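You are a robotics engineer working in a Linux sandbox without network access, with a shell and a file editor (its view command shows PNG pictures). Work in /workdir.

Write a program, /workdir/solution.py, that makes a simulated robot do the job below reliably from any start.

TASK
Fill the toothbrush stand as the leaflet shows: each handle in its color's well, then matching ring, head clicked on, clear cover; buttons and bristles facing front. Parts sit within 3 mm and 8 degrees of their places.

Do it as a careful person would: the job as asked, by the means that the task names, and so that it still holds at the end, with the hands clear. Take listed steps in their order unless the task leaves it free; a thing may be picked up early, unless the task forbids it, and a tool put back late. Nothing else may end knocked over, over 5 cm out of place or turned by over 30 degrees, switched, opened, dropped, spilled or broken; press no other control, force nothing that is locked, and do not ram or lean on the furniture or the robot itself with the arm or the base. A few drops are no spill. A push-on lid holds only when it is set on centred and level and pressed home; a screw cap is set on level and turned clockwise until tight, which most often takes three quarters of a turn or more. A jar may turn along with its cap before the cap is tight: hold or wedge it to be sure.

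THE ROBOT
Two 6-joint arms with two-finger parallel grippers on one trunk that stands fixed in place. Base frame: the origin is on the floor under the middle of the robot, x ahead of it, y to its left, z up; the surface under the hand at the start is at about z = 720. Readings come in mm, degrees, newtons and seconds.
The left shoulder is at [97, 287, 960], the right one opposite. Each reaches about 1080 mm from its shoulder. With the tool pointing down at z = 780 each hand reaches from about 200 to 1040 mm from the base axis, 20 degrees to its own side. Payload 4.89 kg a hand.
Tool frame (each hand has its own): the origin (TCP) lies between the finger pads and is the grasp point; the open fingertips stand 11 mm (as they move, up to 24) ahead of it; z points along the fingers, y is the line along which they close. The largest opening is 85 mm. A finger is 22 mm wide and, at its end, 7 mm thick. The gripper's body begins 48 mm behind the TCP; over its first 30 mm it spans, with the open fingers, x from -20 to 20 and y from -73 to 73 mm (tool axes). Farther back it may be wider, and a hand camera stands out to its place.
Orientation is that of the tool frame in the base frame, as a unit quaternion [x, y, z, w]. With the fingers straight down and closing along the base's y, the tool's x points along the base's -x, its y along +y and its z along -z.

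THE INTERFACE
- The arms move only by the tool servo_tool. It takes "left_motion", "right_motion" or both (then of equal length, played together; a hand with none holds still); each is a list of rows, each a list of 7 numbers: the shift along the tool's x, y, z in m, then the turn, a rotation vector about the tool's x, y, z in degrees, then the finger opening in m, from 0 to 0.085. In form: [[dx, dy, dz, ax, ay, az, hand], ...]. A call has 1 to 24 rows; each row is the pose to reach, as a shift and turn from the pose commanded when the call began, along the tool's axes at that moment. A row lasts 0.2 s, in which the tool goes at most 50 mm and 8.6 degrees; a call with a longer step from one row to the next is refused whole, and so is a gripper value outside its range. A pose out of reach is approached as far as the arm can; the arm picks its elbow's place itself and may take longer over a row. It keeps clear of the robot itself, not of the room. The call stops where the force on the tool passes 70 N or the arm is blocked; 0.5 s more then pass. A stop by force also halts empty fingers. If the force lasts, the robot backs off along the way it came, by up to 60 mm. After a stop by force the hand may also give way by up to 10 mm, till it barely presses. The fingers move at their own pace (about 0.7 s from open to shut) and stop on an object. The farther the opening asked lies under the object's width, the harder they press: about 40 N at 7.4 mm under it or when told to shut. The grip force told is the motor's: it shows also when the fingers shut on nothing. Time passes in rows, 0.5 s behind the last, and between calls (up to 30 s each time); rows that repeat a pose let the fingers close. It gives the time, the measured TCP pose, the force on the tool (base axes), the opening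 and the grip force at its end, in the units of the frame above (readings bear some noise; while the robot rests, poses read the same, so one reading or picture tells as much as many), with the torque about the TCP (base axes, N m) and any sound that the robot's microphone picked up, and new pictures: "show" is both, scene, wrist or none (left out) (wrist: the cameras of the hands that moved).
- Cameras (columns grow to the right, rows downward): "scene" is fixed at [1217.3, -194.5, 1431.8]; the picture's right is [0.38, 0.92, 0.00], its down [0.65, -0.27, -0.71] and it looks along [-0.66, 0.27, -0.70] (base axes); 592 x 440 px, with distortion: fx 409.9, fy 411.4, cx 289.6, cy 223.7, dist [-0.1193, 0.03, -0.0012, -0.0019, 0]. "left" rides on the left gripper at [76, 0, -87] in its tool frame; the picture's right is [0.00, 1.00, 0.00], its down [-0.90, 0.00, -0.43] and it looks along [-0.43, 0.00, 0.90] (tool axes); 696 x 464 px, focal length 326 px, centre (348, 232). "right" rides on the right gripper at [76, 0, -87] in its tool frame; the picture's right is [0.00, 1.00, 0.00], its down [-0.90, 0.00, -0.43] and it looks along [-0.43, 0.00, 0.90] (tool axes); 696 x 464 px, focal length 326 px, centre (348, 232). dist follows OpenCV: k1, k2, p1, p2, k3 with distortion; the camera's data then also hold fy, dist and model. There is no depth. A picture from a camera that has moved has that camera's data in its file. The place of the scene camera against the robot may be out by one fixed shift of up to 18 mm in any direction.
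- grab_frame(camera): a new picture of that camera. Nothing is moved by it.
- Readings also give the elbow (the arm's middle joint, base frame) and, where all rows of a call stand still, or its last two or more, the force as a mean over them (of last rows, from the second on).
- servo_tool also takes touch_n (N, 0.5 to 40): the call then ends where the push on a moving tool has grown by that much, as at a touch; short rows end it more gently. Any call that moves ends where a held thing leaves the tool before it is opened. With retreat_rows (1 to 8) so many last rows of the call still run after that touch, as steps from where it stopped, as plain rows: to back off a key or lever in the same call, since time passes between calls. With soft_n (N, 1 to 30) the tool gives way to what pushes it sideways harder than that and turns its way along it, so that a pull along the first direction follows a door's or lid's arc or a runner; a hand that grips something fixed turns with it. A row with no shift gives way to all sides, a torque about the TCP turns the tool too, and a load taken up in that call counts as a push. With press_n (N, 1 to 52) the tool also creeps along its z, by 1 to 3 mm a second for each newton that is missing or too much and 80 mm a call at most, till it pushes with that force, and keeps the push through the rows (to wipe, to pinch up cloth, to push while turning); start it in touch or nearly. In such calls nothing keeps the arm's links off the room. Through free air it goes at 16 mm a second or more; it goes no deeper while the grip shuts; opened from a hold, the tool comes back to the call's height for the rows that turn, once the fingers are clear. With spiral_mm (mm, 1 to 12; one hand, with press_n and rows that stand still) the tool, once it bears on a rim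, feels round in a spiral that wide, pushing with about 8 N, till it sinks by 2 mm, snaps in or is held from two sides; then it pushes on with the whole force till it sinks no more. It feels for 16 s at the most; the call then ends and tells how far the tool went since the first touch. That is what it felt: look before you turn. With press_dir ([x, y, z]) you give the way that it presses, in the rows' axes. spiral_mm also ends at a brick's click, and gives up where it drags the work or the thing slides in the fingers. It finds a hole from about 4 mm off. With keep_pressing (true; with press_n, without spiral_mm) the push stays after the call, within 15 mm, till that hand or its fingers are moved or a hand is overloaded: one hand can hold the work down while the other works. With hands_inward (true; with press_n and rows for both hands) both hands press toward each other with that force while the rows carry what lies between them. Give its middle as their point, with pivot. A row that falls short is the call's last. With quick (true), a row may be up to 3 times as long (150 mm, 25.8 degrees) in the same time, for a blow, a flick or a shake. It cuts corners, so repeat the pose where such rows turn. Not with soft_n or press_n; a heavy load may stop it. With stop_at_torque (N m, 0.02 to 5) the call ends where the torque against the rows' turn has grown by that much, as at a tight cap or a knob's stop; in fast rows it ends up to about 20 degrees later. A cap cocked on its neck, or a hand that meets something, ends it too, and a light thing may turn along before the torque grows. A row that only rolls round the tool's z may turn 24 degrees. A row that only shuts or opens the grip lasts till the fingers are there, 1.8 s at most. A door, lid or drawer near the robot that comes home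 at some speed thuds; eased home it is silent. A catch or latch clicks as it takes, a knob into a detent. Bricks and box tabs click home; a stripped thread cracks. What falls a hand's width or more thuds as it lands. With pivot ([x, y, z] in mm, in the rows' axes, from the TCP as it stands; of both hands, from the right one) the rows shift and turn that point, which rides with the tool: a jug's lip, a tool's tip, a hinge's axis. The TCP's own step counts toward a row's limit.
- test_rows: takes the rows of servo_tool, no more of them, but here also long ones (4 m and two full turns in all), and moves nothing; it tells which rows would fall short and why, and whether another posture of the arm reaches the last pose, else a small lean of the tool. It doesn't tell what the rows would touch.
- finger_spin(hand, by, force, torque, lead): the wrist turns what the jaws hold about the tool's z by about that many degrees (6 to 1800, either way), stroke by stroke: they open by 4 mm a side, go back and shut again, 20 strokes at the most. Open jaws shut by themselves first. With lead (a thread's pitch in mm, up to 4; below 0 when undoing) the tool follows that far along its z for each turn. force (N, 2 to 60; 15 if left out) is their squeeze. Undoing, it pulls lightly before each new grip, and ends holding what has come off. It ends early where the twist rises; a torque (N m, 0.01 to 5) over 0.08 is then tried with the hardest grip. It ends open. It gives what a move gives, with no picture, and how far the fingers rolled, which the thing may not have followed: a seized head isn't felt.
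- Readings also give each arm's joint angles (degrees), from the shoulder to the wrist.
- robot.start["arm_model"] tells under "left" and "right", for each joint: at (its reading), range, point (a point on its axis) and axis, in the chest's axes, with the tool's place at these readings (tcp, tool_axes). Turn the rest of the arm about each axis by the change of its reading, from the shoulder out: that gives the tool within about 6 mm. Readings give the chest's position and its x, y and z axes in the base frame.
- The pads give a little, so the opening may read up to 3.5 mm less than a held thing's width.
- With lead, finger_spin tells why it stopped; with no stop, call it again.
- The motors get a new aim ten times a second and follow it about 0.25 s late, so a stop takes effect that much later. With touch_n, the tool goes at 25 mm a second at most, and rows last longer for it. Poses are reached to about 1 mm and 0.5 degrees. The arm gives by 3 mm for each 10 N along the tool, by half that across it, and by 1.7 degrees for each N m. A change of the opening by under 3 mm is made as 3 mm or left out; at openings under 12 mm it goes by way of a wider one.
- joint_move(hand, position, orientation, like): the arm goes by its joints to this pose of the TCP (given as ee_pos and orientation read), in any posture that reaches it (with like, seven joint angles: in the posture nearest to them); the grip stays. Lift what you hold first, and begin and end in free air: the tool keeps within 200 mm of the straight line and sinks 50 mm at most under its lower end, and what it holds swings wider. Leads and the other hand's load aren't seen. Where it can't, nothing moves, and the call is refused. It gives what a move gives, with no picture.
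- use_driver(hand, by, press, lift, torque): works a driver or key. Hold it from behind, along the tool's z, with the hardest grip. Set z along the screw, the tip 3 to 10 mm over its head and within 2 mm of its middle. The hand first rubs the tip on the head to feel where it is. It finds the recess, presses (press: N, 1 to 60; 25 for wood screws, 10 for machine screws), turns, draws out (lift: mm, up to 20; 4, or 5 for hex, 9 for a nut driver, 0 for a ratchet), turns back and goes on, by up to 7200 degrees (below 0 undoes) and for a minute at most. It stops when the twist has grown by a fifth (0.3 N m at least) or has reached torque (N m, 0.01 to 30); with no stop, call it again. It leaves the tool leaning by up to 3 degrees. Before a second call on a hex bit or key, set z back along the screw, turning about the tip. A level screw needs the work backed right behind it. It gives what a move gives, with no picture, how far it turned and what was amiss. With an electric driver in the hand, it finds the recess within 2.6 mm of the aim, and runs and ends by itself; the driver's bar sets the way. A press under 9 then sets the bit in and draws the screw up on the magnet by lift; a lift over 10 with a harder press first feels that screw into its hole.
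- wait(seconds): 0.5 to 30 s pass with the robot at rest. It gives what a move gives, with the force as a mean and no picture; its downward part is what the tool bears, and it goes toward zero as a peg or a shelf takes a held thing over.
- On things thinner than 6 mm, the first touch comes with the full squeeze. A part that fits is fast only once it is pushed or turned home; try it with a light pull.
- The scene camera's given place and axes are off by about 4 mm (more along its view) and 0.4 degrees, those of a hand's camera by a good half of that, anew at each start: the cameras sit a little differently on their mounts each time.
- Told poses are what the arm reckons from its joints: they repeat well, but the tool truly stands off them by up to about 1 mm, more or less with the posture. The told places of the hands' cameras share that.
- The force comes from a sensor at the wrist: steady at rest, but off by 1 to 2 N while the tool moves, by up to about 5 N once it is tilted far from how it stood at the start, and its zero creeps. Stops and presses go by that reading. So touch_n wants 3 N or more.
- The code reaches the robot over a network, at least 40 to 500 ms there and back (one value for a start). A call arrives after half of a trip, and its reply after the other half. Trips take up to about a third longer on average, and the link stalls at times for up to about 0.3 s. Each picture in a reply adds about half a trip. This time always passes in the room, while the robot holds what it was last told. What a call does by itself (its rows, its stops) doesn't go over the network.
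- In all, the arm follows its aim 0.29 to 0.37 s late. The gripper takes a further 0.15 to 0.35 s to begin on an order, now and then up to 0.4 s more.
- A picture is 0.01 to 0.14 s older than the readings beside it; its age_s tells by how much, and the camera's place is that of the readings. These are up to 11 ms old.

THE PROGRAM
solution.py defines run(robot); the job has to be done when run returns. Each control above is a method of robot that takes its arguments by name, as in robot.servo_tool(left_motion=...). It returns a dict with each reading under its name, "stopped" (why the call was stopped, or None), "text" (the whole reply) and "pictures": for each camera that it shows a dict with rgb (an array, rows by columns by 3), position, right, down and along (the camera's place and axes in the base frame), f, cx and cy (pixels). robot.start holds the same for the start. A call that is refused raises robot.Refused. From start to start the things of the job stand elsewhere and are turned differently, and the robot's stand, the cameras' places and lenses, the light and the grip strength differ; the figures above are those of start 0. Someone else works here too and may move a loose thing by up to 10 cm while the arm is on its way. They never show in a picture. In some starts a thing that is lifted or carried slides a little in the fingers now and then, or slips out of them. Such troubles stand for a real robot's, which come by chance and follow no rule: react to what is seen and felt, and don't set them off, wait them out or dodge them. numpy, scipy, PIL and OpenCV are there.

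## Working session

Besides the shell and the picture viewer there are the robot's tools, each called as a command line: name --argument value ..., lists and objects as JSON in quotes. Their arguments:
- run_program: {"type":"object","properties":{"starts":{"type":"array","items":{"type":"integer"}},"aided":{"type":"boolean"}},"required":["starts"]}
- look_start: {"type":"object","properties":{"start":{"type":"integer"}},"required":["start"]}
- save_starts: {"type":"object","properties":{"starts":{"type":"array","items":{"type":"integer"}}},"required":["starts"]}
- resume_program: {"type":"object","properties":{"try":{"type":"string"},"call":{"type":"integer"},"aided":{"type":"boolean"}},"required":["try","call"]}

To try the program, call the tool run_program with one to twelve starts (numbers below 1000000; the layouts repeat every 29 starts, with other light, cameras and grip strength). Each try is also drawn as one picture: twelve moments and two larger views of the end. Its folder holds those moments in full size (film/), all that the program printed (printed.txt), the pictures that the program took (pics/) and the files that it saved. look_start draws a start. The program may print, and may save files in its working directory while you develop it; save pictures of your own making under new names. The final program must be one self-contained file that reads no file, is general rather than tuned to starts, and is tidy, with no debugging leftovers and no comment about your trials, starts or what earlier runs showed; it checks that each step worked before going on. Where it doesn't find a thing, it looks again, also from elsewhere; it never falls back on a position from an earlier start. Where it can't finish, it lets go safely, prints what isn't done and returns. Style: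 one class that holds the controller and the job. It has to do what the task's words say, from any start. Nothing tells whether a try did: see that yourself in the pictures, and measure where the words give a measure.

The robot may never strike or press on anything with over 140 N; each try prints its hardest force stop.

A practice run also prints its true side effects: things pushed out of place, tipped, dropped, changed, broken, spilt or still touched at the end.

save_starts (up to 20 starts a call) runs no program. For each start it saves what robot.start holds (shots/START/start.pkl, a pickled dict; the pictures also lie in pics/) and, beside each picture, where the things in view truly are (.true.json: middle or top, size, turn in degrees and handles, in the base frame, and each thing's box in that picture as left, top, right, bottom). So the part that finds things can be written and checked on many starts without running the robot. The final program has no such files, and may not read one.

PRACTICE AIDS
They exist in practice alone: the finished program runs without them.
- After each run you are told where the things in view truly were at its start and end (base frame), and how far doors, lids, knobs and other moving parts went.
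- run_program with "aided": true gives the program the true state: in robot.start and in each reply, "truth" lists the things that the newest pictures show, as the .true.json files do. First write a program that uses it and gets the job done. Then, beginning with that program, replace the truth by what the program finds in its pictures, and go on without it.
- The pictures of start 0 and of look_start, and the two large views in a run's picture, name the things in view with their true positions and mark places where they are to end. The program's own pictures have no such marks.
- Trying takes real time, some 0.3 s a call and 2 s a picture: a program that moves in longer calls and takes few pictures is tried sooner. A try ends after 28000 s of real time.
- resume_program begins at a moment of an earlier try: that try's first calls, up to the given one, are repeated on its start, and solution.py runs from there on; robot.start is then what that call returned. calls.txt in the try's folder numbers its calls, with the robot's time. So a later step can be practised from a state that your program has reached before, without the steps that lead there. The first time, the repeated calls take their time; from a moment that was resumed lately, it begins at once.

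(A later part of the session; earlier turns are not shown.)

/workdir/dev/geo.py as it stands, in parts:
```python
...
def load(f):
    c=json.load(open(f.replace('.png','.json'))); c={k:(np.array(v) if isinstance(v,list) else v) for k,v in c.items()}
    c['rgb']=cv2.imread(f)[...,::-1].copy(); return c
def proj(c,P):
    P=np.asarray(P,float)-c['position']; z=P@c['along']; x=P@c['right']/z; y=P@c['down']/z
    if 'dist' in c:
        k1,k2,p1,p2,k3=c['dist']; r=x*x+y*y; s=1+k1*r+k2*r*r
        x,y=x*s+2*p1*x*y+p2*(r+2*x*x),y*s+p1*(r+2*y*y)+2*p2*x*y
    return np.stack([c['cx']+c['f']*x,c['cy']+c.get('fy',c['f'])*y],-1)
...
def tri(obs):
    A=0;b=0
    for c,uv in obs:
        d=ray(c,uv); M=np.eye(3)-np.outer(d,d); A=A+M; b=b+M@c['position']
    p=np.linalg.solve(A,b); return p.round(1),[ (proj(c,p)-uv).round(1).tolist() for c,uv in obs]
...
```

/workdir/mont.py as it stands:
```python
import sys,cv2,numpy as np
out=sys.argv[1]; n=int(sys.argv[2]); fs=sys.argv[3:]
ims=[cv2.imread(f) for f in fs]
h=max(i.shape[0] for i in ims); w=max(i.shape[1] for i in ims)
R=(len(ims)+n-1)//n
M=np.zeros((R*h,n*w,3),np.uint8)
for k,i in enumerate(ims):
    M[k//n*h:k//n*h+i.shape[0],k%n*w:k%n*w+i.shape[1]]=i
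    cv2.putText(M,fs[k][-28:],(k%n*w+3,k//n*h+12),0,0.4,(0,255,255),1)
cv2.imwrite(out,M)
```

View /tmp/o.png

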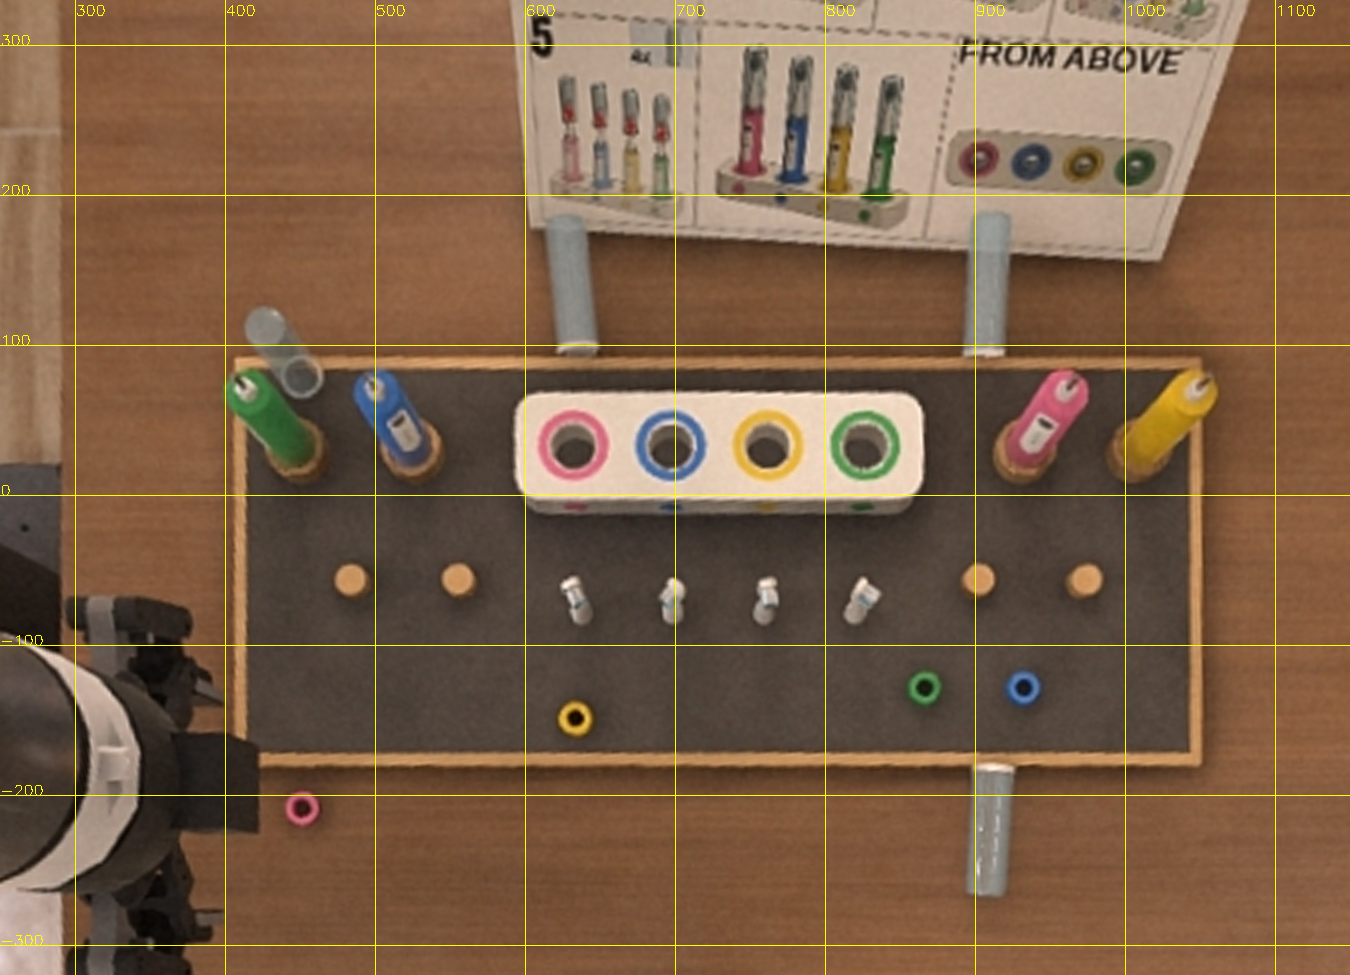

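```bash
cd /workdir; cat > dev/base.py <<'E'
import numpy as np, cv2, pickle, math
from scipy.spatial.transform import Rotation as Rot
np.set_printoptions(precision=1,suppress=True,linewidth=200)
CAM_P=np.array([76.,0,-87]); CAM_AL=np.array([-0.43,0,0.903])
def Rz(a): return Rot.from_euler('z',a,degrees=True).as_matrix()
def Ry(a): return Rot.from_euler('y',a,degrees=True).as_matrix()
def Rx(a): return Rot.from_euler('x',a,degrees=True).as_matrix()
DOWN=np.diag([-1.,1,-1])
def T(yaw,pitch=0): return Rz(yaw)@Ry(-pitch)@DOWN
class B:
    def __init__(s,robot):
        s.r=robot; s.st=dict(robot.start); s.op={h:s.st[h+'_grip_width'] for h in('left','right')}
        s.cmd={h:s.pose(h) for h in('left','right')}
    def pose(s,h):
        return np.array(s.st[h+'_ee_pos'],float),Rot.from_quat(s.st[h+'_orientation']).as_matrix()
    def rep(s,h,tag):
        p,R=s.pose(h); c,Rc=s.cmd[h]
        print(tag,'t',s.st['t'],'p',p,'err',p-c,'aerr',Rot.from_matrix(R@Rc.T).as_rotvec(degrees=True),'F',s.st[h+'_contact_force'],'w',s.st[h+'_grip_width'],s.st[h+'_finger_force'],
          [l for l in s.st['text'].split('\n') if not l.startswith(('t:','left','right','chest'))],s.st['stopped'])
    def go(s,h,p=None,R=None,op=None,step=45,ast=8,show=None,hold=0,tag=None,**kw):
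        if op is not None: s.op[h]=op
        p=s.cmd[h][0] if p is None else np.array(p,float)
        if R is None: R=s.cmd[h][1]
        while True:
            p0,R0=s.cmd[h]
            d=R0.T@(p-p0); rv=Rot.from_matrix(R0.T@R).as_rotvec(degrees=True)
            n=max(1,int(np.ceil(max(np.linalg.norm(d)/step,np.linalg.norm(rv)/ast))))
            m=min(n,24-hold)
            rows=[[*(d*k/n/1000),*(rv*k/n),min(s.op[h],85)/1000] for k in range(1,m+1)]
            if m==n: rows+=[rows[-1]]*hold
            a={h+'_motion':[[float(x) for x in r] for r in rows]}
            if show and m==n: a['show']=show
            res=s.r.servo_tool(**a,**kw); s.st.update(res)
            s.cmd[h]=(p0+R0@d*m/n,R0@Rot.from_rotvec(rv*m/n,degrees=True).as_matrix())
            if res['stopped'] or (m==n and tag): s.rep(h,tag)
            if res['stopped'] or 'press_n' in kw: s.cmd[h]=s.pose(h); return res
            if m==n: return res
    def look(s,h,target,dist,yaw,pitch):
        R=T(yaw,pitch)
        p=np.array(target)-R@CAM_AL*dist-R@CAM_P
        return s.go(h,p,R,show='wrist',hold=1,tag='look')
    def wait(s,h,t=0.5,tag='wait'):
        s.st.update(s.r.wait(seconds=t)); s.rep(h,tag)
    def truth(s,key):
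        r=s.r.grab_frame(camera='scene')
        for t in r.get('truth',[]):
            if key in t['name']: print('   ',t['name'],t['centre'],t['yaw'],t['tilt'],t['foot_top_z'])
E
cat dev/base.py > solution.py; cat >> solution.py <<'E'
def run(robot):
    b=B(robot); h='right'
    b.go('left',[500,560,1100],DOWN)
    b.go(h,[650,-100,950],T(90),tag='a'); b.wait(h); b.wait(h)
    b.look(h,[710,12,772],150,90,45)
    b.look(h,[650,13,772],150,125,45)
    b.go(h,[600,-50,950],T(110))
    b.go(h,[480,118,950],T(130),op=50)
    b.go(h,[480,118,900],show='wrist',hold=1,tag='above handle')
    b.go(h,[480,118,843],show='wrist',hold=1,tag='at handle')
    b.go(h,op=15,show='wrist',tag='grip')
    b.go(h,[480,118,870],step=10,tag='lift')
    b.go(h,[480,118,910],show='wrist',tag='lift')
    b.go(h,[649,118,900],T(90),show='wrist',hold=1,tag='over well')
    b.go(h,[649,118,835],touch_n=6,show='wrist',tag='in well')
    b.wait(h)
    b.go(h,op=45,tag='open')
    b.go(h,[649,118,930],show='wrist',hold=1,tag='up')
    b.truth('blue')
    # ring
    b.go(h,[836,-139,950],T(30))
    b.go(h,[836,-139,790],show='wrist',hold=1,tag='above ring',op=35)
    b.go(h,[836,-139,755],show='wrist',hold=1,tag='above ring')
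    b.go(h,[836,-139,735],touch_n=4,show='wrist',tag='table')
    z=b.pose(h)[0][2]
    b.go(h,[836,-139,z+3],tag='back')
    b.go(h,op=15,show='wrist',tag='grip')
    b.go(h,[836,-139,950],tag='lift',show='wrist')
    b.go(h,[649,118,930],T(90),show='wrist',hold=1,tag='over')
    b.go(h,[649,118,905],show='wrist',hold=1,tag='over')
    b.go(h,[649,118,860],touch_n=5,show='wrist',tag='on')
    b.go(h,op=35,tag='open')
    b.go(h,[649,118,930],show='wrist',hold=1,tag='up')
    b.truth('blue')
    # head
    b.go(h,[710,12.5,930],T(100),op=35)
    b.go(h,[710,12.5,840],show='wrist',hold=1,tag='above head')
    b.go(h,[710,12.5,800],show='wrist',hold=1,tag='at head')
    b.go(h,op=0,show='wrist',tag='grip')
    b.go(h,[710,12.5,830],step=5,show='wrist',tag='lift')
    b.go(h,[710,12.5,970])
    b.truth('head')
    b.go(h,[649,118,955],T(90),show='wrist',hold=1,tag='over')
E
```

```text
(no output)
```

run_program --starts '[0]' --aided true

```text
start 0: the program ran to its end; ended at 61 s after 40 calls; force stops 0; side effects: tb head2 is still touched; picture: runs/005_start0/film.png
truly, at the start (base frame, mm): pink sonic handle middle [880.0, 118.0, 803.0], turned -30.0 degrees; pink name ring middle [418.0, -52.0, 736.0], turned -86.0 degrees; brush cover middle [435.0, 213.0, 763.0], turned 174.0 degrees; blue sonic handle middle [480.0, 118.0, 803.0], turned 40.0 degrees; blue name ring middle [836.0, -139.0, 724.0], turned 175.0 degrees; brush cover middle [359.0, 198.0, 763.0], turned 30.0 degrees; yellow sonic handle middle [955.0, 118.0, 803.0], turned 60.0 degrees; yellow name ring middle [342.0, 115.0, 724.0], turned -77.0 degrees; brush cover middle [838.0, 169.0, 775.0], turned 101.0 degrees; green sonic handle middle [405.0, 118.0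, 803.0], turned -55.0 degrees; green name ring middle [815.0, -37.0, 736.0], turned 0.0 degrees; brush cover middle [982.0, -15.0, 775.0], turned 59.0 degrees; sonic brush head middle [590.0, 13.0, 768.0], turned 25.0 degrees; sonic brush head middle [650.0, 13.0, 768.0], turned -40.0 degrees; sonic brush head middle [710.0, 12.0, 768.0], turned 10.0 degrees; sonic brush head middle [770.0, 13.0, 768.0], turned 55.0 degrees
truly, at the end (base frame, mm): pink sonic handle middle [879.0, 117.0, 803.0], turned -30.0 degrees; pink name ring middle [417.0, -52.0, 736.0], turned -86.0 degrees; brush cover middle [435.0, 213.0, 763.0], turned 174.0 degrees; blue sonic handle middle [633.0, 20.0, 758.0], turned -39.0 degrees; blue name ring middle [649.0, 109.0, 742.0], turned 122.0 degrees; brush cover middle [359.0, 198.0, 763.0], turned 30.0 degrees; yellow sonic handle middle [954.0, 117.0, 803.0], turned 60.0 degrees; yellow name ring middle [342.0, 115.0, 724.0], turned -77.0 degrees; brush cover middle [837.0, 168.0, 775.0], turned 101.0 degrees; green sonic handle middle [404.0, 118.0, 803.0], turned -55.0 degrees; green name ring middle [814.0, -37.0, 736.0], turned 0.0 degrees; brush cover middle [981.0, -16.0, 775.0], turned 59.0 degrees; sonic brush head middle [589.0, 13.0, 768.0], turned 25.0 degrees; sonic brush head middle [650.0, 12.0, 768.0], turned -39.0 degrees; sonic brush head middle [649.0, 119.0, 923.0], turned -4.0 degrees; sonic brush head middle [769.0, 13.0, 768.0], turned 55.0 degrees
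 0.6 -1.7] aerr [0.3 0.1 0.4] F [-0.1, -0.3, 0.2] w 34.7 0.0 [] None
above ring t 34.0 p [ 836.3 -138.2  753.2] err [ 0.3  0.8 -1.8] aerr [0.3 0.1 0.4] F [-0.6, -0.1, 0.3] w 34.7 0.1 [] None
table t 35.5 p [ 836.7 -138.4  743.6] err [0.7 0.6 8.6] aerr [0.2 0.1 0.4] F [-0.7, -0.1, 1.6] w 34.7 0.0 ["stopped in row 1 (right hand): the force on the tool changed by as much as was asked; the commanded pose now lies on the row's line, as far along as the tool got"] stopped in row 1 (right hand): the force on the tool changed by as much as was asked; the commanded pose now lies on the row's line, as far along as the tool got
back t 36.4 p [ 835.7 -138.4  746.6] err [-0.3  0.6  0. ] aerr [0.1 0.  0. ] F [0.1, 0.2, -0.1] w 34.7 0.0 [] None
grip t 37.7 p [ 835.7 -138.3  746.8] err [-0.3  0.7  0.2] aerr [0.1 0.  0. ] F [-0.1, 0.2, -0.4] w 19.9 23.4 [] None
lift t 39.5 p [ 835.7 -139.1  949.4] err [-0.3 -0.1 -0.6] aerr [0.1 0.  0. ] F [-0.1, 0.5, -0.1] w 19.9 23.2 [] None
over t 42.0 p [649.7 119.1 930.1] err [0.7 1.1 0.1] aerr [ 0.   0.2 -0.3] F [-0.1, 0.1, 0.0] w 19.9 23.3 [] None
over t 43.1 p [649.7 119.1 905. ] err [0.7 1.1 0. ] aerr [ 0.   0.2 -0.3] F [0.0, 0.2, 0.1] w 19.9 23.3 [] None
on t 45.6 p [649.9 119.2 860.5] err [0.9 1.2 0.5] aerr [ 0.   0.2 -0.3] F [-0.4, 0.3, 0.3] w 19.9 23.6 [] None
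open t 47.1 p [649.9 119.2 860.5] err [0.9 1.2 0.5] aerr [ 0.   0.2 -0.3] F [-0.2, 0.1, 0.2] w 35.6 0.1 [] None
up t 48.4 p [650.4 118.4 930.9] err [1.4 0.4 0.9] aerr [ 0.1  0.1 -0.3] F [-0.4, -0.1, 0.0] w 35.6 0.0 [] None
    blue sonic handle [633.0, 20.0, 758.0] -39.0 107 [720.0, 796.0]
    blue name ring [649.0, 109.0, 742.0] 122.0 180 [738.0, 746.0]
above head t 52.8 p [710.6  12.5 840.1] err [0.6 0.  0.1] aerr [ 0.1  0.1 -0.4] F [-0.2, 0.2, 0.1] w 35.6 0.1 [] None
at head t 54.0 p [710.1  12.9 800.4] err [0.1 0.4 0.4] aerr [ 0.1  0.1 -0.4] F [-0.1, 0.1, 0.0] w 35.6 0.0 [] None
grip t 55.5 p [710.2  12.9 800.4] err [0.2 0.4 0.4] aerr [ 0.1  0.1 -0.4] F [0.0, 0.1, 0.0] w 11.2 39.9 [] None
lift t 57.4 p [710.   12.9 829.9] err [ 0.   0.4 -0.1] aerr [ 0.1  0.1 -0.4] F [-0.3, -0.1, -0.3] w 11.2 39.4 [] None
    sonic brush head [589.0, 13.0, 768.0] 25.0 0 [732.0, 804.0]
    sonic brush head [650.0, 12.0, 768.0] -39.0 4 [732.0, 805.0]
    sonic brush head [710.0, 13.0, 938.0] 6.0 0 [902.0, 974.0]
    sonic brush head [769.0, 13.0, 768.0] 55.0 0 [732.0, 804.0]
over t 60.8 p [650.  119.1 955.5] err [1.  1.1 0.5] aerr [ 0.   0.2 -0.3] F [0.4, -0.3, -0.4] w 11.2 40.2 [] None
```

```bash
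cd /workdir; head -20 runs/005_start0/printed.txt | cut -c1-330; p=runs/005_start0/pics; ls $p | grep png | tr '\n' ' '; python3 mont.py /tmp/m.png 3 $(ls $p/*right.png | sed -n 2,10p)
```

```text
a t 4.8 p [650.7 -99.4 949.9] err [ 0.7  0.6 -0.1] aerr [ 0.  -0.2 -0. ] F [-0.5, -0.2, 0.5] w 85.1 0.1 [] None
wait t 5.9 p [650.6 -99.8 950.2] err [0.6 0.2 0.2] aerr [ 0.1 -0.1 -0.2] F [-0.5, -0.2, 0.7] w 85.1 0.1 [] None
wait t 7.0 p [650.6 -99.7 950.1] err [0.6 0.3 0.1] aerr [ 0.1 -0.1 -0.2] F [-0.6, -0.1, 0.5] w 85.1 0.1 [] None
look t 9.1 p [709.6 -14.  814.3] err [-0.4  0.1 -0.1] aerr [ 0.1 -0.1  0.1] F [-0.7, -2.0, 1.9] w 85.1 0.0 [] None
look t 11.0 p [671.6 -11.2 817.8] err [ 6.6 -2.8  3.4] aerr [ 0.3 -0.8 -1. ] F [18.9, -5.6, 3.6] w 85.7 1.3 [] None
above handle t 15.9 p [480.1 118.4 900.2] err [0.1 0.4 0.2] aerr [ 0.   0.1 -0.1] F [-0.3, 0.0, 0.3] w 50.4 0.0 [] None
at handle t 17.2 p [480.2 118.7 843. ] err [0.2 0.7 0. ] aerr [ 0.   0.1 -0.1] F [0.0, -0.4, -0.2] w 50.4 0.1 [] None
grip t 18.7 p [480.3 118.7 843.3] err [0.3 0.7 0.3] aerr [ 0.   0.1 -0.1] F [0.2, -0.3, -0.1] w 26.9 39.1 [] None
lift t 20.1 p [480.1 118.4 870.2] err [0.1 0.4 0.2] aerr [ 0.   0.1 -0.1] F [-0.6, 0.2, -1.1] w 26.9 40.1 [] None
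lift t 20.9 p [480.4 118.3 910.2] err [0.4 0.3 0.2] aerr [ 0.   0.1 -0.1] F [0.4, 0.1, -1.2] w 26.9 39.6 [] None
over well t 23.0 p [649.2 118.4 899.8] err [ 0.2  0.4 -0.2] aerr [-0.2 -0.1 -0.2] F [-0.8, 0.3, -0.4] w 26.9 39.2 [] None
in well t 25.1 p [649.1 118.7 877.3] err [ 0.1  0.7 42.3] aerr [-0.2 -0.1 -0.2] F [-0.1, 0.0, 0.7] w 26.9 40.3 ["stopped in row 1 (right hand): the force on the tool changed by as much as was asked; the commanded pose now lies on the row's line, as far along as the tool got"] stopped in row 1 (right hand): the force on the tool 
wait t 26.2 p [649.1 118.7 877.3] err [0. 0. 0.] aerr [-0.  -0.2  0. ] F [0.1, -0.1, 0.2] w 26.9 39.3 [] None
open t 27.5 p [649.2 118.7 877.3] err [0.1 0.  0. ] aerr [ 0.2  0.4 -0. ] F [-0.5, 0.1, 0.2] w 44.8 0.0 [] None
up t 28.8 p [649.  117.3 930. ] err [ 0.  -0.7  0. ] aerr [ 0.3  0.2 -0. ] F [-0.3, 0.0, -0.1] w 44.8 0.1 [] None
    blue sonic handle [633.0, 20.0, 758.0] -39.0 107 [720.0, 796.0]
    blue name ring [836.0, -139.0, 724.0] 175.0 0 [720.0, 728.0]
above ring t 32.9 p [ 836.7 -138.4  788.3] err [ 0.7  0.6 -1.7] aerr [0.3 0.1 0.4] F [-0.1, -0.3, 0.2] w 34.7 0.0 [] None
above ring t 34.0 p [ 836.3 -138.2  753.2] err [ 0.3  0.8 -1.8] aerr [0.3 0.1 0.4] F [-0.6, -0.1, 0.3] w 34.7 0.1 [] None
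table t 35.5 p [ 836.7 -138.4  743.6] err [0.7 0.6 8.6] aerr [0.2 0.1 0.4] F [-0.7, -0.1, 1.6] w 34.7 0.0 ["stopped in row 1 (right hand): the force on the tool changed by as much as was asked; the commanded pose now lies on the row's line, as far along as the tool got"] stopped in row 1 (right hand): the force on the tool chang
000_left.png 000_right.png 000_scene.png 006_right.png 007_right.png 011_right.png 012_right.png 014_right.png 016_right.png 017_right.png 019_right.png 022_right.png 024_scene.png 026_right.png 027_right.png 029_right.png 031_right.png 032_right.png 034_right.png 035_right.png 036_right.png 039_right.png 040_scene.png 042_right.png 043_right.png 045_right.png 046_right.png 048_scene.png 049_right.png 
```

View /tmp/m.png

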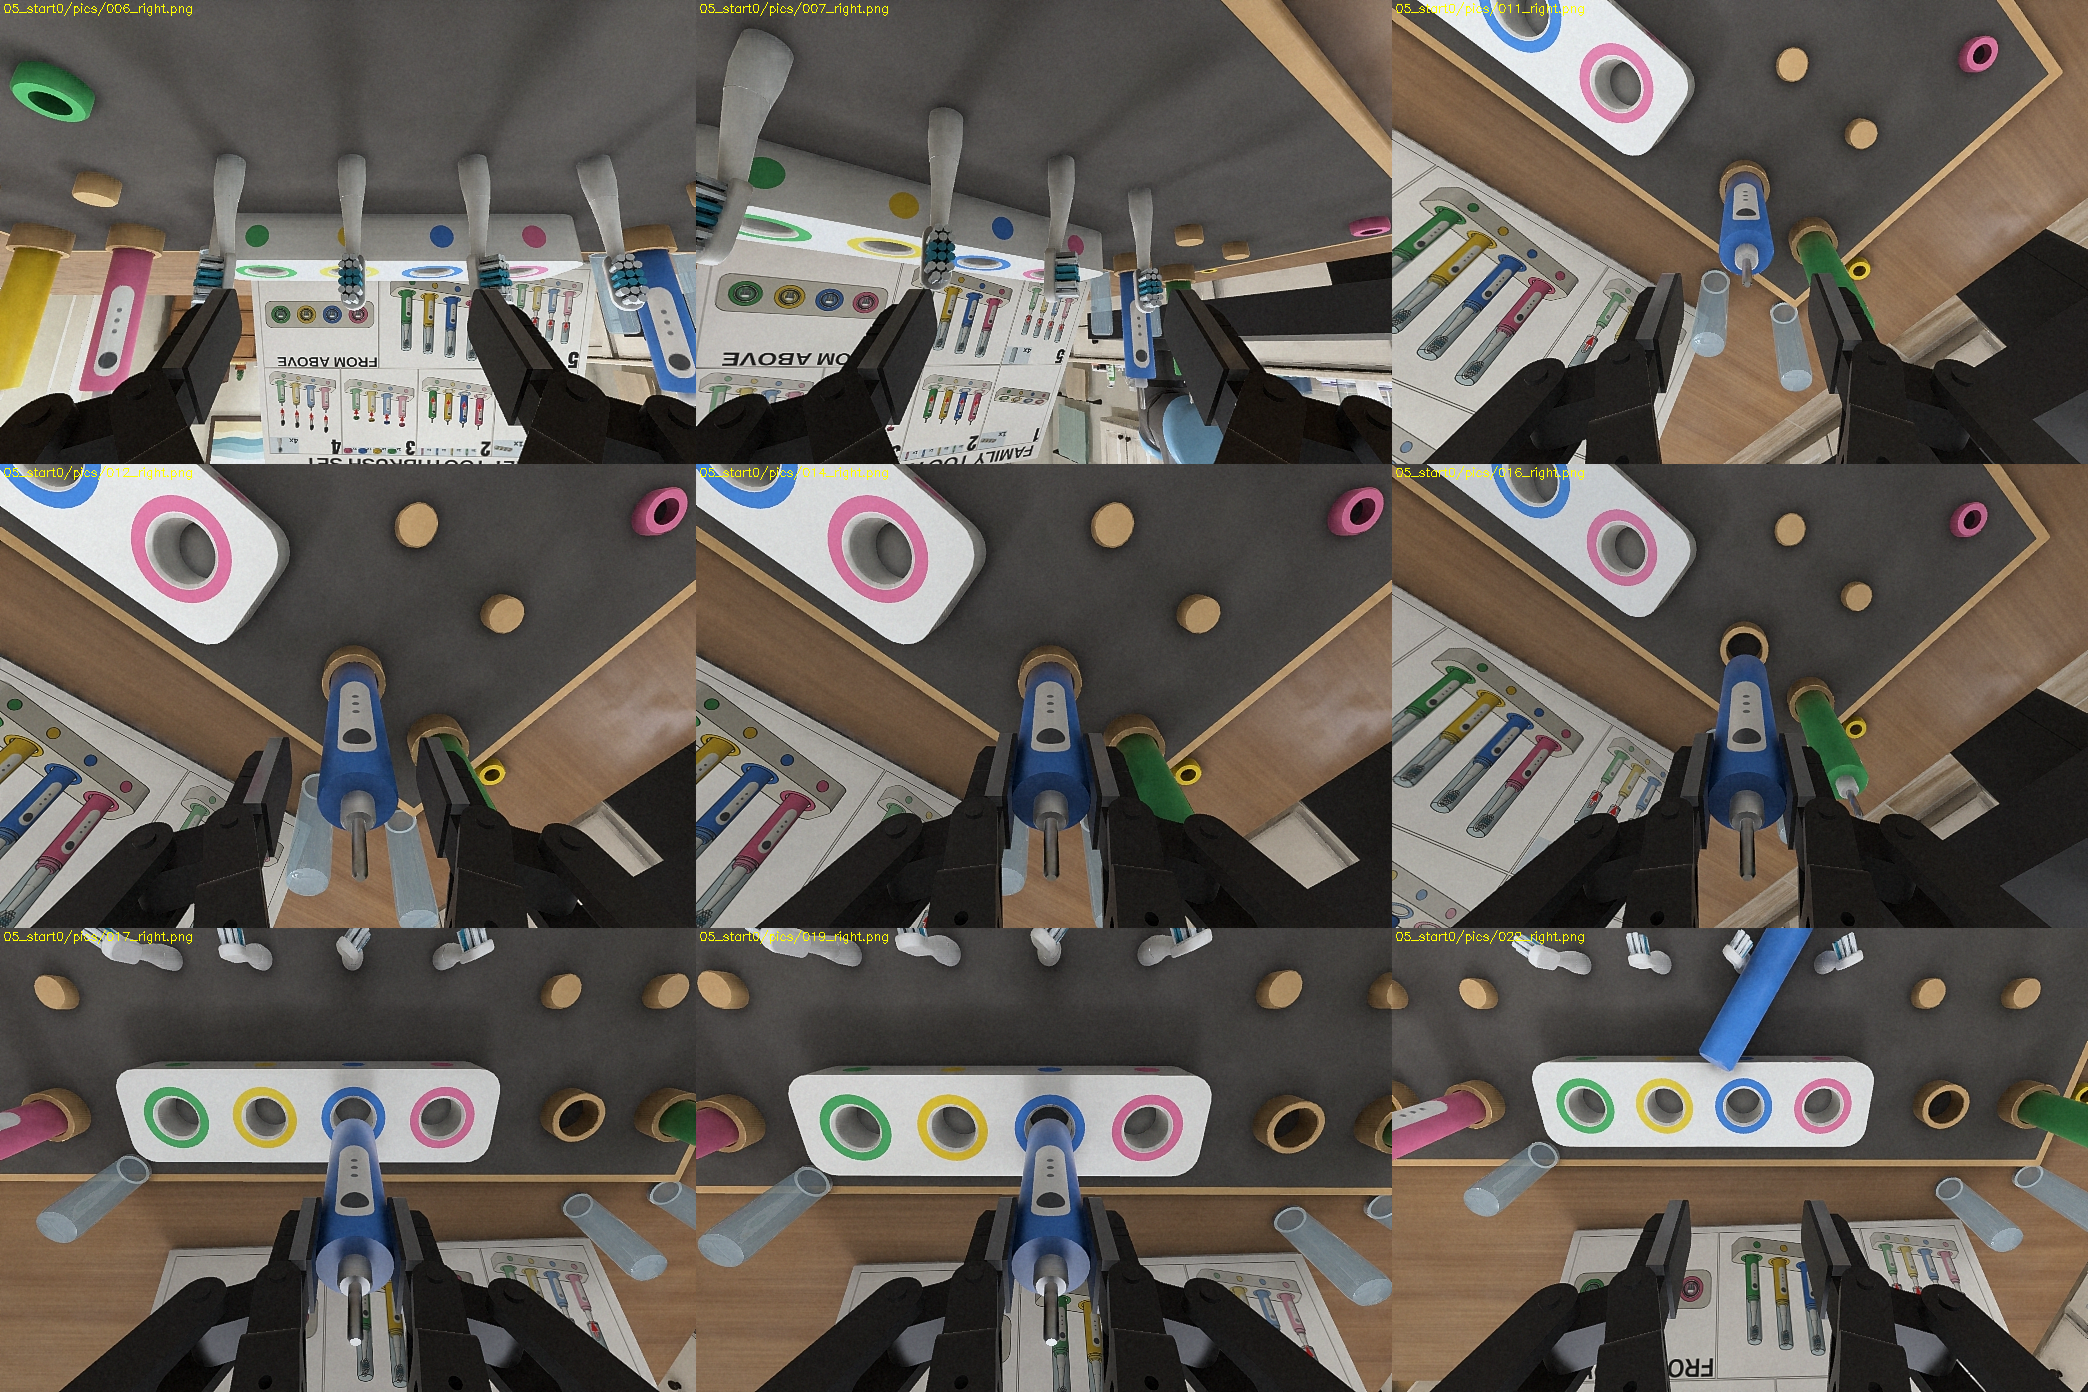

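```bash
cd /workdir; cat > /tmp/a.py <<'E'
import sys; sys.path.insert(0,'/workdir/dev')
from geo import *
from scipy.spatial.transform import Rotation as Rot
from scipy.optimize import least_squares
from scipy.ndimage import map_coordinates
np.set_printoptions(precision=2,suppress=True,linewidth=200)
cs=[load(f'runs/004_start0/pics/{n:03d}_right.png') for n in (0,10,13,15,22)][1:]+[load(f'runs/005_start0/pics/{n:03d}_right.png') for n in (11,12,17,22)]
grp=[0,0,0,0,1,1,1,1]
def cor(c,e):
    A=np.stack([c['right'],c['down'],c['along']],1); u,_,v=np.linalg.svd(A); A=u@v
    B=A@Rot.from_rotvec(e[3:6],degrees=True).as_matrix()
    return dict(c,position=c['position']+A@e[:3],right=B[:,0],down=B[:,1],along=B[:,2],cx=c['cx']-.5,cy=c['cy']-.5)
a=np.linspace(0,2*np.pi,48,endpoint=False); U=np.stack([np.cos(a),np.sin(a),0*a],1)
def pts(x,g,dr=0):
    cx,cy,cz,yaw,sp,ro,ri=x[6:13]; 
    if g: cx+=x[13]; cy+=x[14]
    d=np.array([np.cos(yaw/57.3),np.sin(yaw/57.3),0])
    return np.concatenate([np.array([cx,cy,cz])+d*sp*(k-1.5)+U*(r+dr*s) for k in range(4) for r,s in((ro,1),(ri,-1))])
x=np.array([0,0,0,0,0,0,678,113,767,0,62,22,16.5,0,0.])
for it,w in enumerate([7,5,3,2,2]):
    obs=[]
    for c,g in zip(cs,grp):
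        k=cor(c,x); p=proj(k,pts(x,g)); n=proj(k,pts(x,g,.5))-p; n/=np.linalg.norm(n,axis=1,keepdims=True)
        t=np.arange(-w,w+.01,.25); q=p[:,None]+n[:,None]*t[:,None]
        im=c['rgb'].astype(float); sat=cv2.GaussianBlur(im.max(2)-im.min(2),(0,0),.7)
        v=map_coordinates(sat,[q[...,1],q[...,0]],order=3,cval=0); gr=-np.gradient(v,axis=1)*4
        i=gr.argmax(1); m=gr.max(1); W=np.maximum(gr-m[:,None]*.6,0); tt=(W*t).sum(1)/(W.sum(1)+1e-9)
        ok=(m>10)&(i>0)&(i<len(t)-1)&(p>5).all(1)&(p[:,0]<690)&(p[:,1]<460)
        obs.append((ok,p+n*tt[:,None],n))
    def res(x): return np.concatenate([((proj(cor(c,x),pts(x,g))-q)*n).sum(1)[ok] for c,g,(ok,q,n) in zip(cs,grp,obs)]+[x[:3]/2,x[3:6]/.25])
    r=least_squares(res,x,loss='soft_l1',f_scale=.3); x=r.x; print(x,np.median(abs(r.fun)))
for c,g,(ok,q,n) in zip(cs,grp,obs): print(ok.sum(),np.median(abs(((proj(cor(c,x),pts(x,g))-q)*n).sum(1)[ok])))
np.save('/tmp/he.npy',x[:6])
k13,k15=cor(cs[1],x),cor(cs[2],x)
print('tip',tri([(k13,(435,339)),(k15,(453,256))]),tri([(k13,(292,340)),(k15,(290,258))]))
E
python3 /tmp/a.py; p=runs/005_start0/pics; python3 mont.py /tmp/m.png 3 $p/0{29,32,35,43,45,49}_right.png
```

```text
[ -1.84  -2.3    0.2   -0.    -0.25  -0.12 680.15 113.27 768.79  -0.17  62.    22.19  16.23  -0.99   0.03] 0.3155526563802572
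[ -1.85  -2.08   1.02   0.01  -0.24  -0.12 680.07 113.86 767.31  -0.12  62.08  22.3   16.36  -0.95   0.11] 0.1259964262319545
[ -1.71  -2.34   0.23  -0.02  -0.29  -0.11 680.15 113.34 768.26  -0.13  62.    22.29  16.35  -0.96   0.12] 0.14057883264773985
[ -1.77  -2.24   0.71  -0.01  -0.27  -0.11 680.1  113.63 767.7   -0.12  62.04  22.3   16.36  -0.95   0.11] 0.1227725560827326
[ -1.75  -2.34   0.44  -0.02  -0.27  -0.11 680.11 113.44 768.02  -0.12  62.01  22.29  16.36  -0.96   0.12] 0.12692422631285386
384 0.09826169039394309
192 0.1719265347921194
236 0.24766906274620804
198 0.21632497532677333
145 0.2808189654779737
129 0.14114581221981684
360 0.10608093763713788
384 0.07511414274625292
tip (array([405. , 118.9, 873.2]), [[0.3, 0.1], [-0.3, 0.0]]) (array([479.7, 119.4, 873.9]), [[0.1, -0.0], [-0.1, -0.0]])
```

View /tmp/m.png

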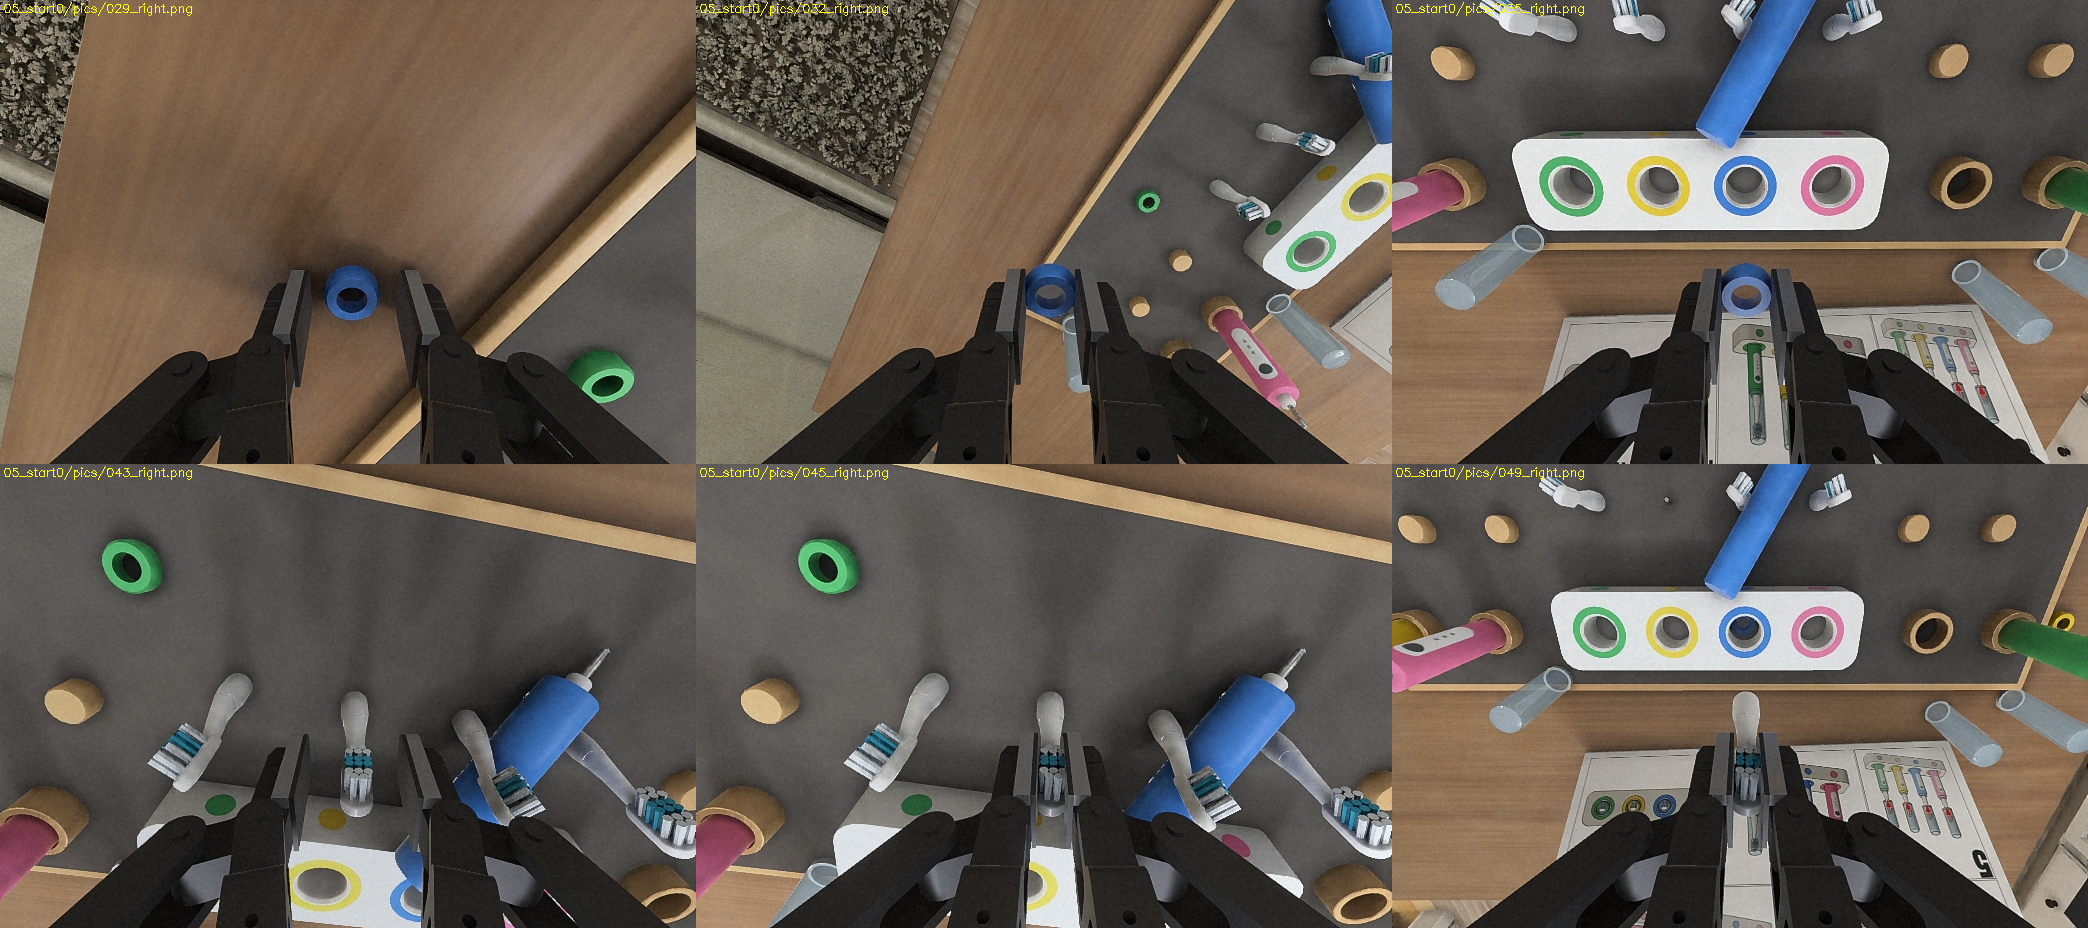

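```bash
cd /workdir; sed -i "s/\[l for l in s.st\['text'\].split('\\\\n') if not l.startswith(('t:','left','right','chest'))\],s.st\['stopped'\])/[l[:150] for l in s.st['text'].split('\\\\n') if not l.startswith(('t:','left','right','chest'))])/" dev/base.py; grep -n "l\[:150" dev/base.py; cat dev/base.py > solution.py; cat >> solution.py <<'E'
def run(robot):
    b=B(robot); h='right'; W=np.array([649,113,0.]); Z=np.array([0,0,1.])
    b.go('left',[450,400,1150],DOWN)
    def inspect(L):
        b.go(h,[500,-50,1000],T(90))
        b.go(h,[450,-50,1100],T(90,90),hold=1)
        c=np.array([450,-50+L,1100])
        b.look('left',c,150,-90,55)
        b.go(h,[450-L,-50+L,1100],T(0,90),hold=1) if False else None
        b.go(h,[450,-50+L,1100+L],T(90,0),hold=1) if L>50 else None
        if L>50: b.go('left',show='wrist')
        b.go('left',[450,400,1150],T(-90,55))
        b.go(h,[500,-50,1050],T(90))
    b.go(h,[480,118,950],T(130),op=50)
    b.go(h,[480,118,843],hold=1)
    b.go(h,op=15,tag='grip')
    b.go(h,[480,118,870],step=10)
    b.go(h,[480,118,910])
    b.go(h,W+900*Z,T(90),hold=1,tag='over well')
    b.go(h,W+885*Z)
    b.go(h,W+835*Z,touch_n=6,show='wrist',tag='in well')
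    b.go(h,op=45,tag='open')
    b.go(h,W+930*Z,show='wrist',hold=1,tag='up')
    b.truth('blue')
    # ring
    b.go(h,[836,-139,950],T(30))
    b.go(h,[836,-139,770],op=35)
    b.go(h,[836,-139,747.5],hold=1)
    b.go(h,op=15,show='wrist',tag='grip')
    b.go(h,[836,-139,950],tag='lift')
    inspect(23)
    b.go(h,W+930*Z,T(90),show='wrist',hold=1,tag='over')
    b.go(h,W+908*Z,show='wrist',hold=1,tag='over')
    b.go(h,W+860*Z,touch_n=5,show='wrist',tag='on')
    b.go(h,op=35,tag='open')
    b.go(h,W+930*Z,show='wrist',hold=1,tag='up')
    b.truth('blue')
    # head
    b.go(h,[710,12.5,930],T(100),op=35)
    b.go(h,[710,12.5,800],hold=1,tag='at head')
    b.go(h,op=0,tag='grip')
    b.go(h,[710,12.5,830],step=5,tag='lift')
    b.go(h,[710,12.5,970])
    inspect(68)
    b.truth('head')
    b.go(h,W+955*Z,T(90),show='wrist',hold=1,tag='over')
    b.go(h,W+915*Z,touch_n=5,show='wrist',tag='on')
    b.truth('')
E
```

```text
19:          [l[:150] for l in s.st['text'].split('\n') if not l.startswith(('t:','left','right','chest'))])
```

run_program --starts '[0]' --aided true

```text
start 0: the program ran to its end; ended at 78 s after 44 calls; force stops 0; side effects: tb head2 is still touched; picture: runs/006_start0/film.png
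truly, at the start (base frame, mm): pink sonic handle middle [880.0, 118.0, 803.0], turned -30.0 degrees; pink name ring middle [418.0, -52.0, 736.0], turned -86.0 degrees; brush cover middle [435.0, 213.0, 763.0], turned 174.0 degrees; blue sonic handle middle [480.0, 118.0, 803.0], turned 40.0 degrees; blue name ring middle [836.0, -139.0, 724.0], turned 175.0 degrees; brush cover middle [359.0, 198.0, 763.0], turned 30.0 degrees; yellow sonic handle middle [955.0, 118.0, 803.0], turned 60.0 degrees; yellow name ring middle [342.0, 115.0, 724.0], turned -77.0 degrees; brush cover middle [838.0, 169.0, 775.0], turned 101.0 degrees; green sonic handle middle [405.0, 118.0, 803.0], turned -55.0 degrees; green name ring middle [815.0, -37.0, 736.0], turned 0.0 degrees; brush cover middle [982.0, -15.0, 775.0], turned 59.0 degrees; sonic brush head middle [590.0, 13.0, 768.0], turned 25.0 degrees; sonic brush head middle [650.0, 13.0, 768.0], turned -40.0 degrees; sonic brush head middle [710.0, 12.0, 768.0], turned 10.0 degrees; sonic brush head middle [770.0, 13.0, 768.0], turned 55.0 degrees
truly, at the end (base frame, mm): pink sonic handle middle [880.0, 118.0, 803.0], turned -30.0 degrees; pink name ring middle [418.0, -52.0, 736.0], turned -86.0 degrees; brush cover middle [435.0, 213.0, 763.0], turned 174.0 degrees; blue sonic handle middle [649.0, 113.0, 809.0], turned 0.0 degrees; blue name ring middle [648.0, 113.0, 857.0], turned -124.0 degrees; brush cover middle [359.0, 198.0, 763.0], turned 30.0 degrees; yellow sonic handle middle [955.0, 118.0, 803.0], turned 60.0 degrees; yellow name ring middle [342.0, 115.0, 724.0], turned -77.0 degrees; brush cover middle [838.0, 169.0, 775.0], turned 101.0 degrees; green sonic handle middle [405.0, 118.0, 803.0], turned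 -55.0 degrees; green name ring middle [815.0, -37.0, 736.0], turned 0.0 degrees; brush cover middle [982.0, -15.0, 775.0], turned 59.0 degrees; sonic brush head middle [590.0, 13.0, 768.0], turned 25.0 degrees; sonic brush head middle [650.0, 13.0, 768.0], turned -40.0 degrees; sonic brush head middle [650.0, 108.0, 915.0], turned 0.0 degrees; sonic brush head middle [770.0, 13.0, 768.0], turned 55.0 degrees
 pose now lies on the row's line, as far along as t"]
open t 49.3 p [648.9 108.4 889.2] err [ 0.   0.  -0.1] aerr [0. 0. 0.] F [0.0, 0.1, 0.2] w 35.6 0.0 []
up t 50.4 p [648.5 112.5 930.1] err [-0.5 -0.5  0.1] aerr [ 0.  -0.2  0. ] F [-0.1, 0.3, -0.1] w 35.6 0.0 []
    blue sonic handle [649.0, 113.0, 809.0] 0.0 0 [738.0, 879.0]
    blue name ring [648.0, 113.0, 857.0] -124.0 0 [853.0, 861.0]
at head t 53.4 p [710.2  12.1 800.1] err [ 0.2 -0.4  0.1] aerr [ 0.2 -0.1 -0.3] F [-0.4, 0.1, 0.3] w 35.6 0.1 []
grip t 54.8 p [710.3  12.1 800.3] err [ 0.3 -0.4  0.3] aerr [ 0.2 -0.1 -0.3] F [-0.5, 0.1, 0.6] w 11.2 39.7 []
lift t 56.9 p [710.2  12.2 830.4] err [ 0.2 -0.3  0.4] aerr [ 0.2 -0.1 -0.3] F [0.4, 0.1, 0.2] w 11.2 40.0 []
look t 65.8 p [ 449.    50.8 1137.5] err [-1.  -0.3  0.3] aerr [-0.   0.2 -0.1] F [-1.7, 1.5, 0.8] w 85.1 0.1 []
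    sonic brush head [590.0, 13.0, 768.0] 25.0 0 [732.0, 804.0]
    sonic brush head [650.0, 13.0, 768.0] -40.0 0 [732.0, 804.0]
    sonic brush head [500.0, -52.0, 1016.0] 0.0 1 [980.0, 1052.0]
    sonic brush head [770.0, 13.0, 768.0] 55.0 0 [732.0, 804.0]
over t 76.2 p [650.2 108.8 949.9] err [ 1.2 -4.2 -5.1] aerr [-1.2 -0.1 -0.2] F [-0.6, -0.3, 0.0] w 11.2 40.0 []
on t 77.5 p [650.7 108.8 948. ] err [ 1.7 -4.2 33. ] aerr [-1.2 -0.1 -0.3] F [-0.1, 0.1, 1.3] w 11.2 40.1 ["stopped in row 1 (right hand): the force on the tool changed by as much as was asked; the commanded pose now lies on the row's line, as far along as t"]
    pink sonic handle [880.0, 118.0, 803.0] -30.0 0 [732.0, 873.0]
    pink name ring [418.0, -52.0, 736.0] -86.0 0 [732.0, 740.0]
    brush cover [435.0, 213.0, 763.0] 174.0 0 [720.0, 806.0]
    blue sonic handle [649.0, 113.0, 809.0] 0.0 0 [738.0, 879.0]
    blue name ring [648.0, 113.0, 857.0] -124.0 0 [853.0, 861.0]
    brush cover [359.0, 198.0, 763.0] 30.0 0 [720.0, 806.0]
    yellow sonic handle [955.0, 118.0, 803.0] 60.0 0 [732.0, 873.0]
    yellow name ring [342.0, 115.0, 724.0] -77.0 0 [720.0, 728.0]
    brush cover [838.0, 169.0, 775.0] 101.0 0 [732.0, 818.0]
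    green sonic handle [405.0, 118.0, 803.0] -55.0 0 [732.0, 873.0]
    green name ring [815.0, -37.0, 736.0] 0.0 0 [732.0, 740.0]
    brush cover [982.0, -15.0, 775.0] 59.0 0 [732.0, 818.0]
    sonic brush head [590.0, 13.0, 768.0] 25.0 0 [732.0, 804.0]
    sonic brush head [650.0, 13.0, 768.0] -40.0 0 [732.0, 804.0]
    sonic brush head [650.0, 108.0, 915.0] 0.0 1 [879.0, 951.0]
    sonic brush head [770.0, 13.0, 768.0] 55.0 0 [732.0, 804.0]
```

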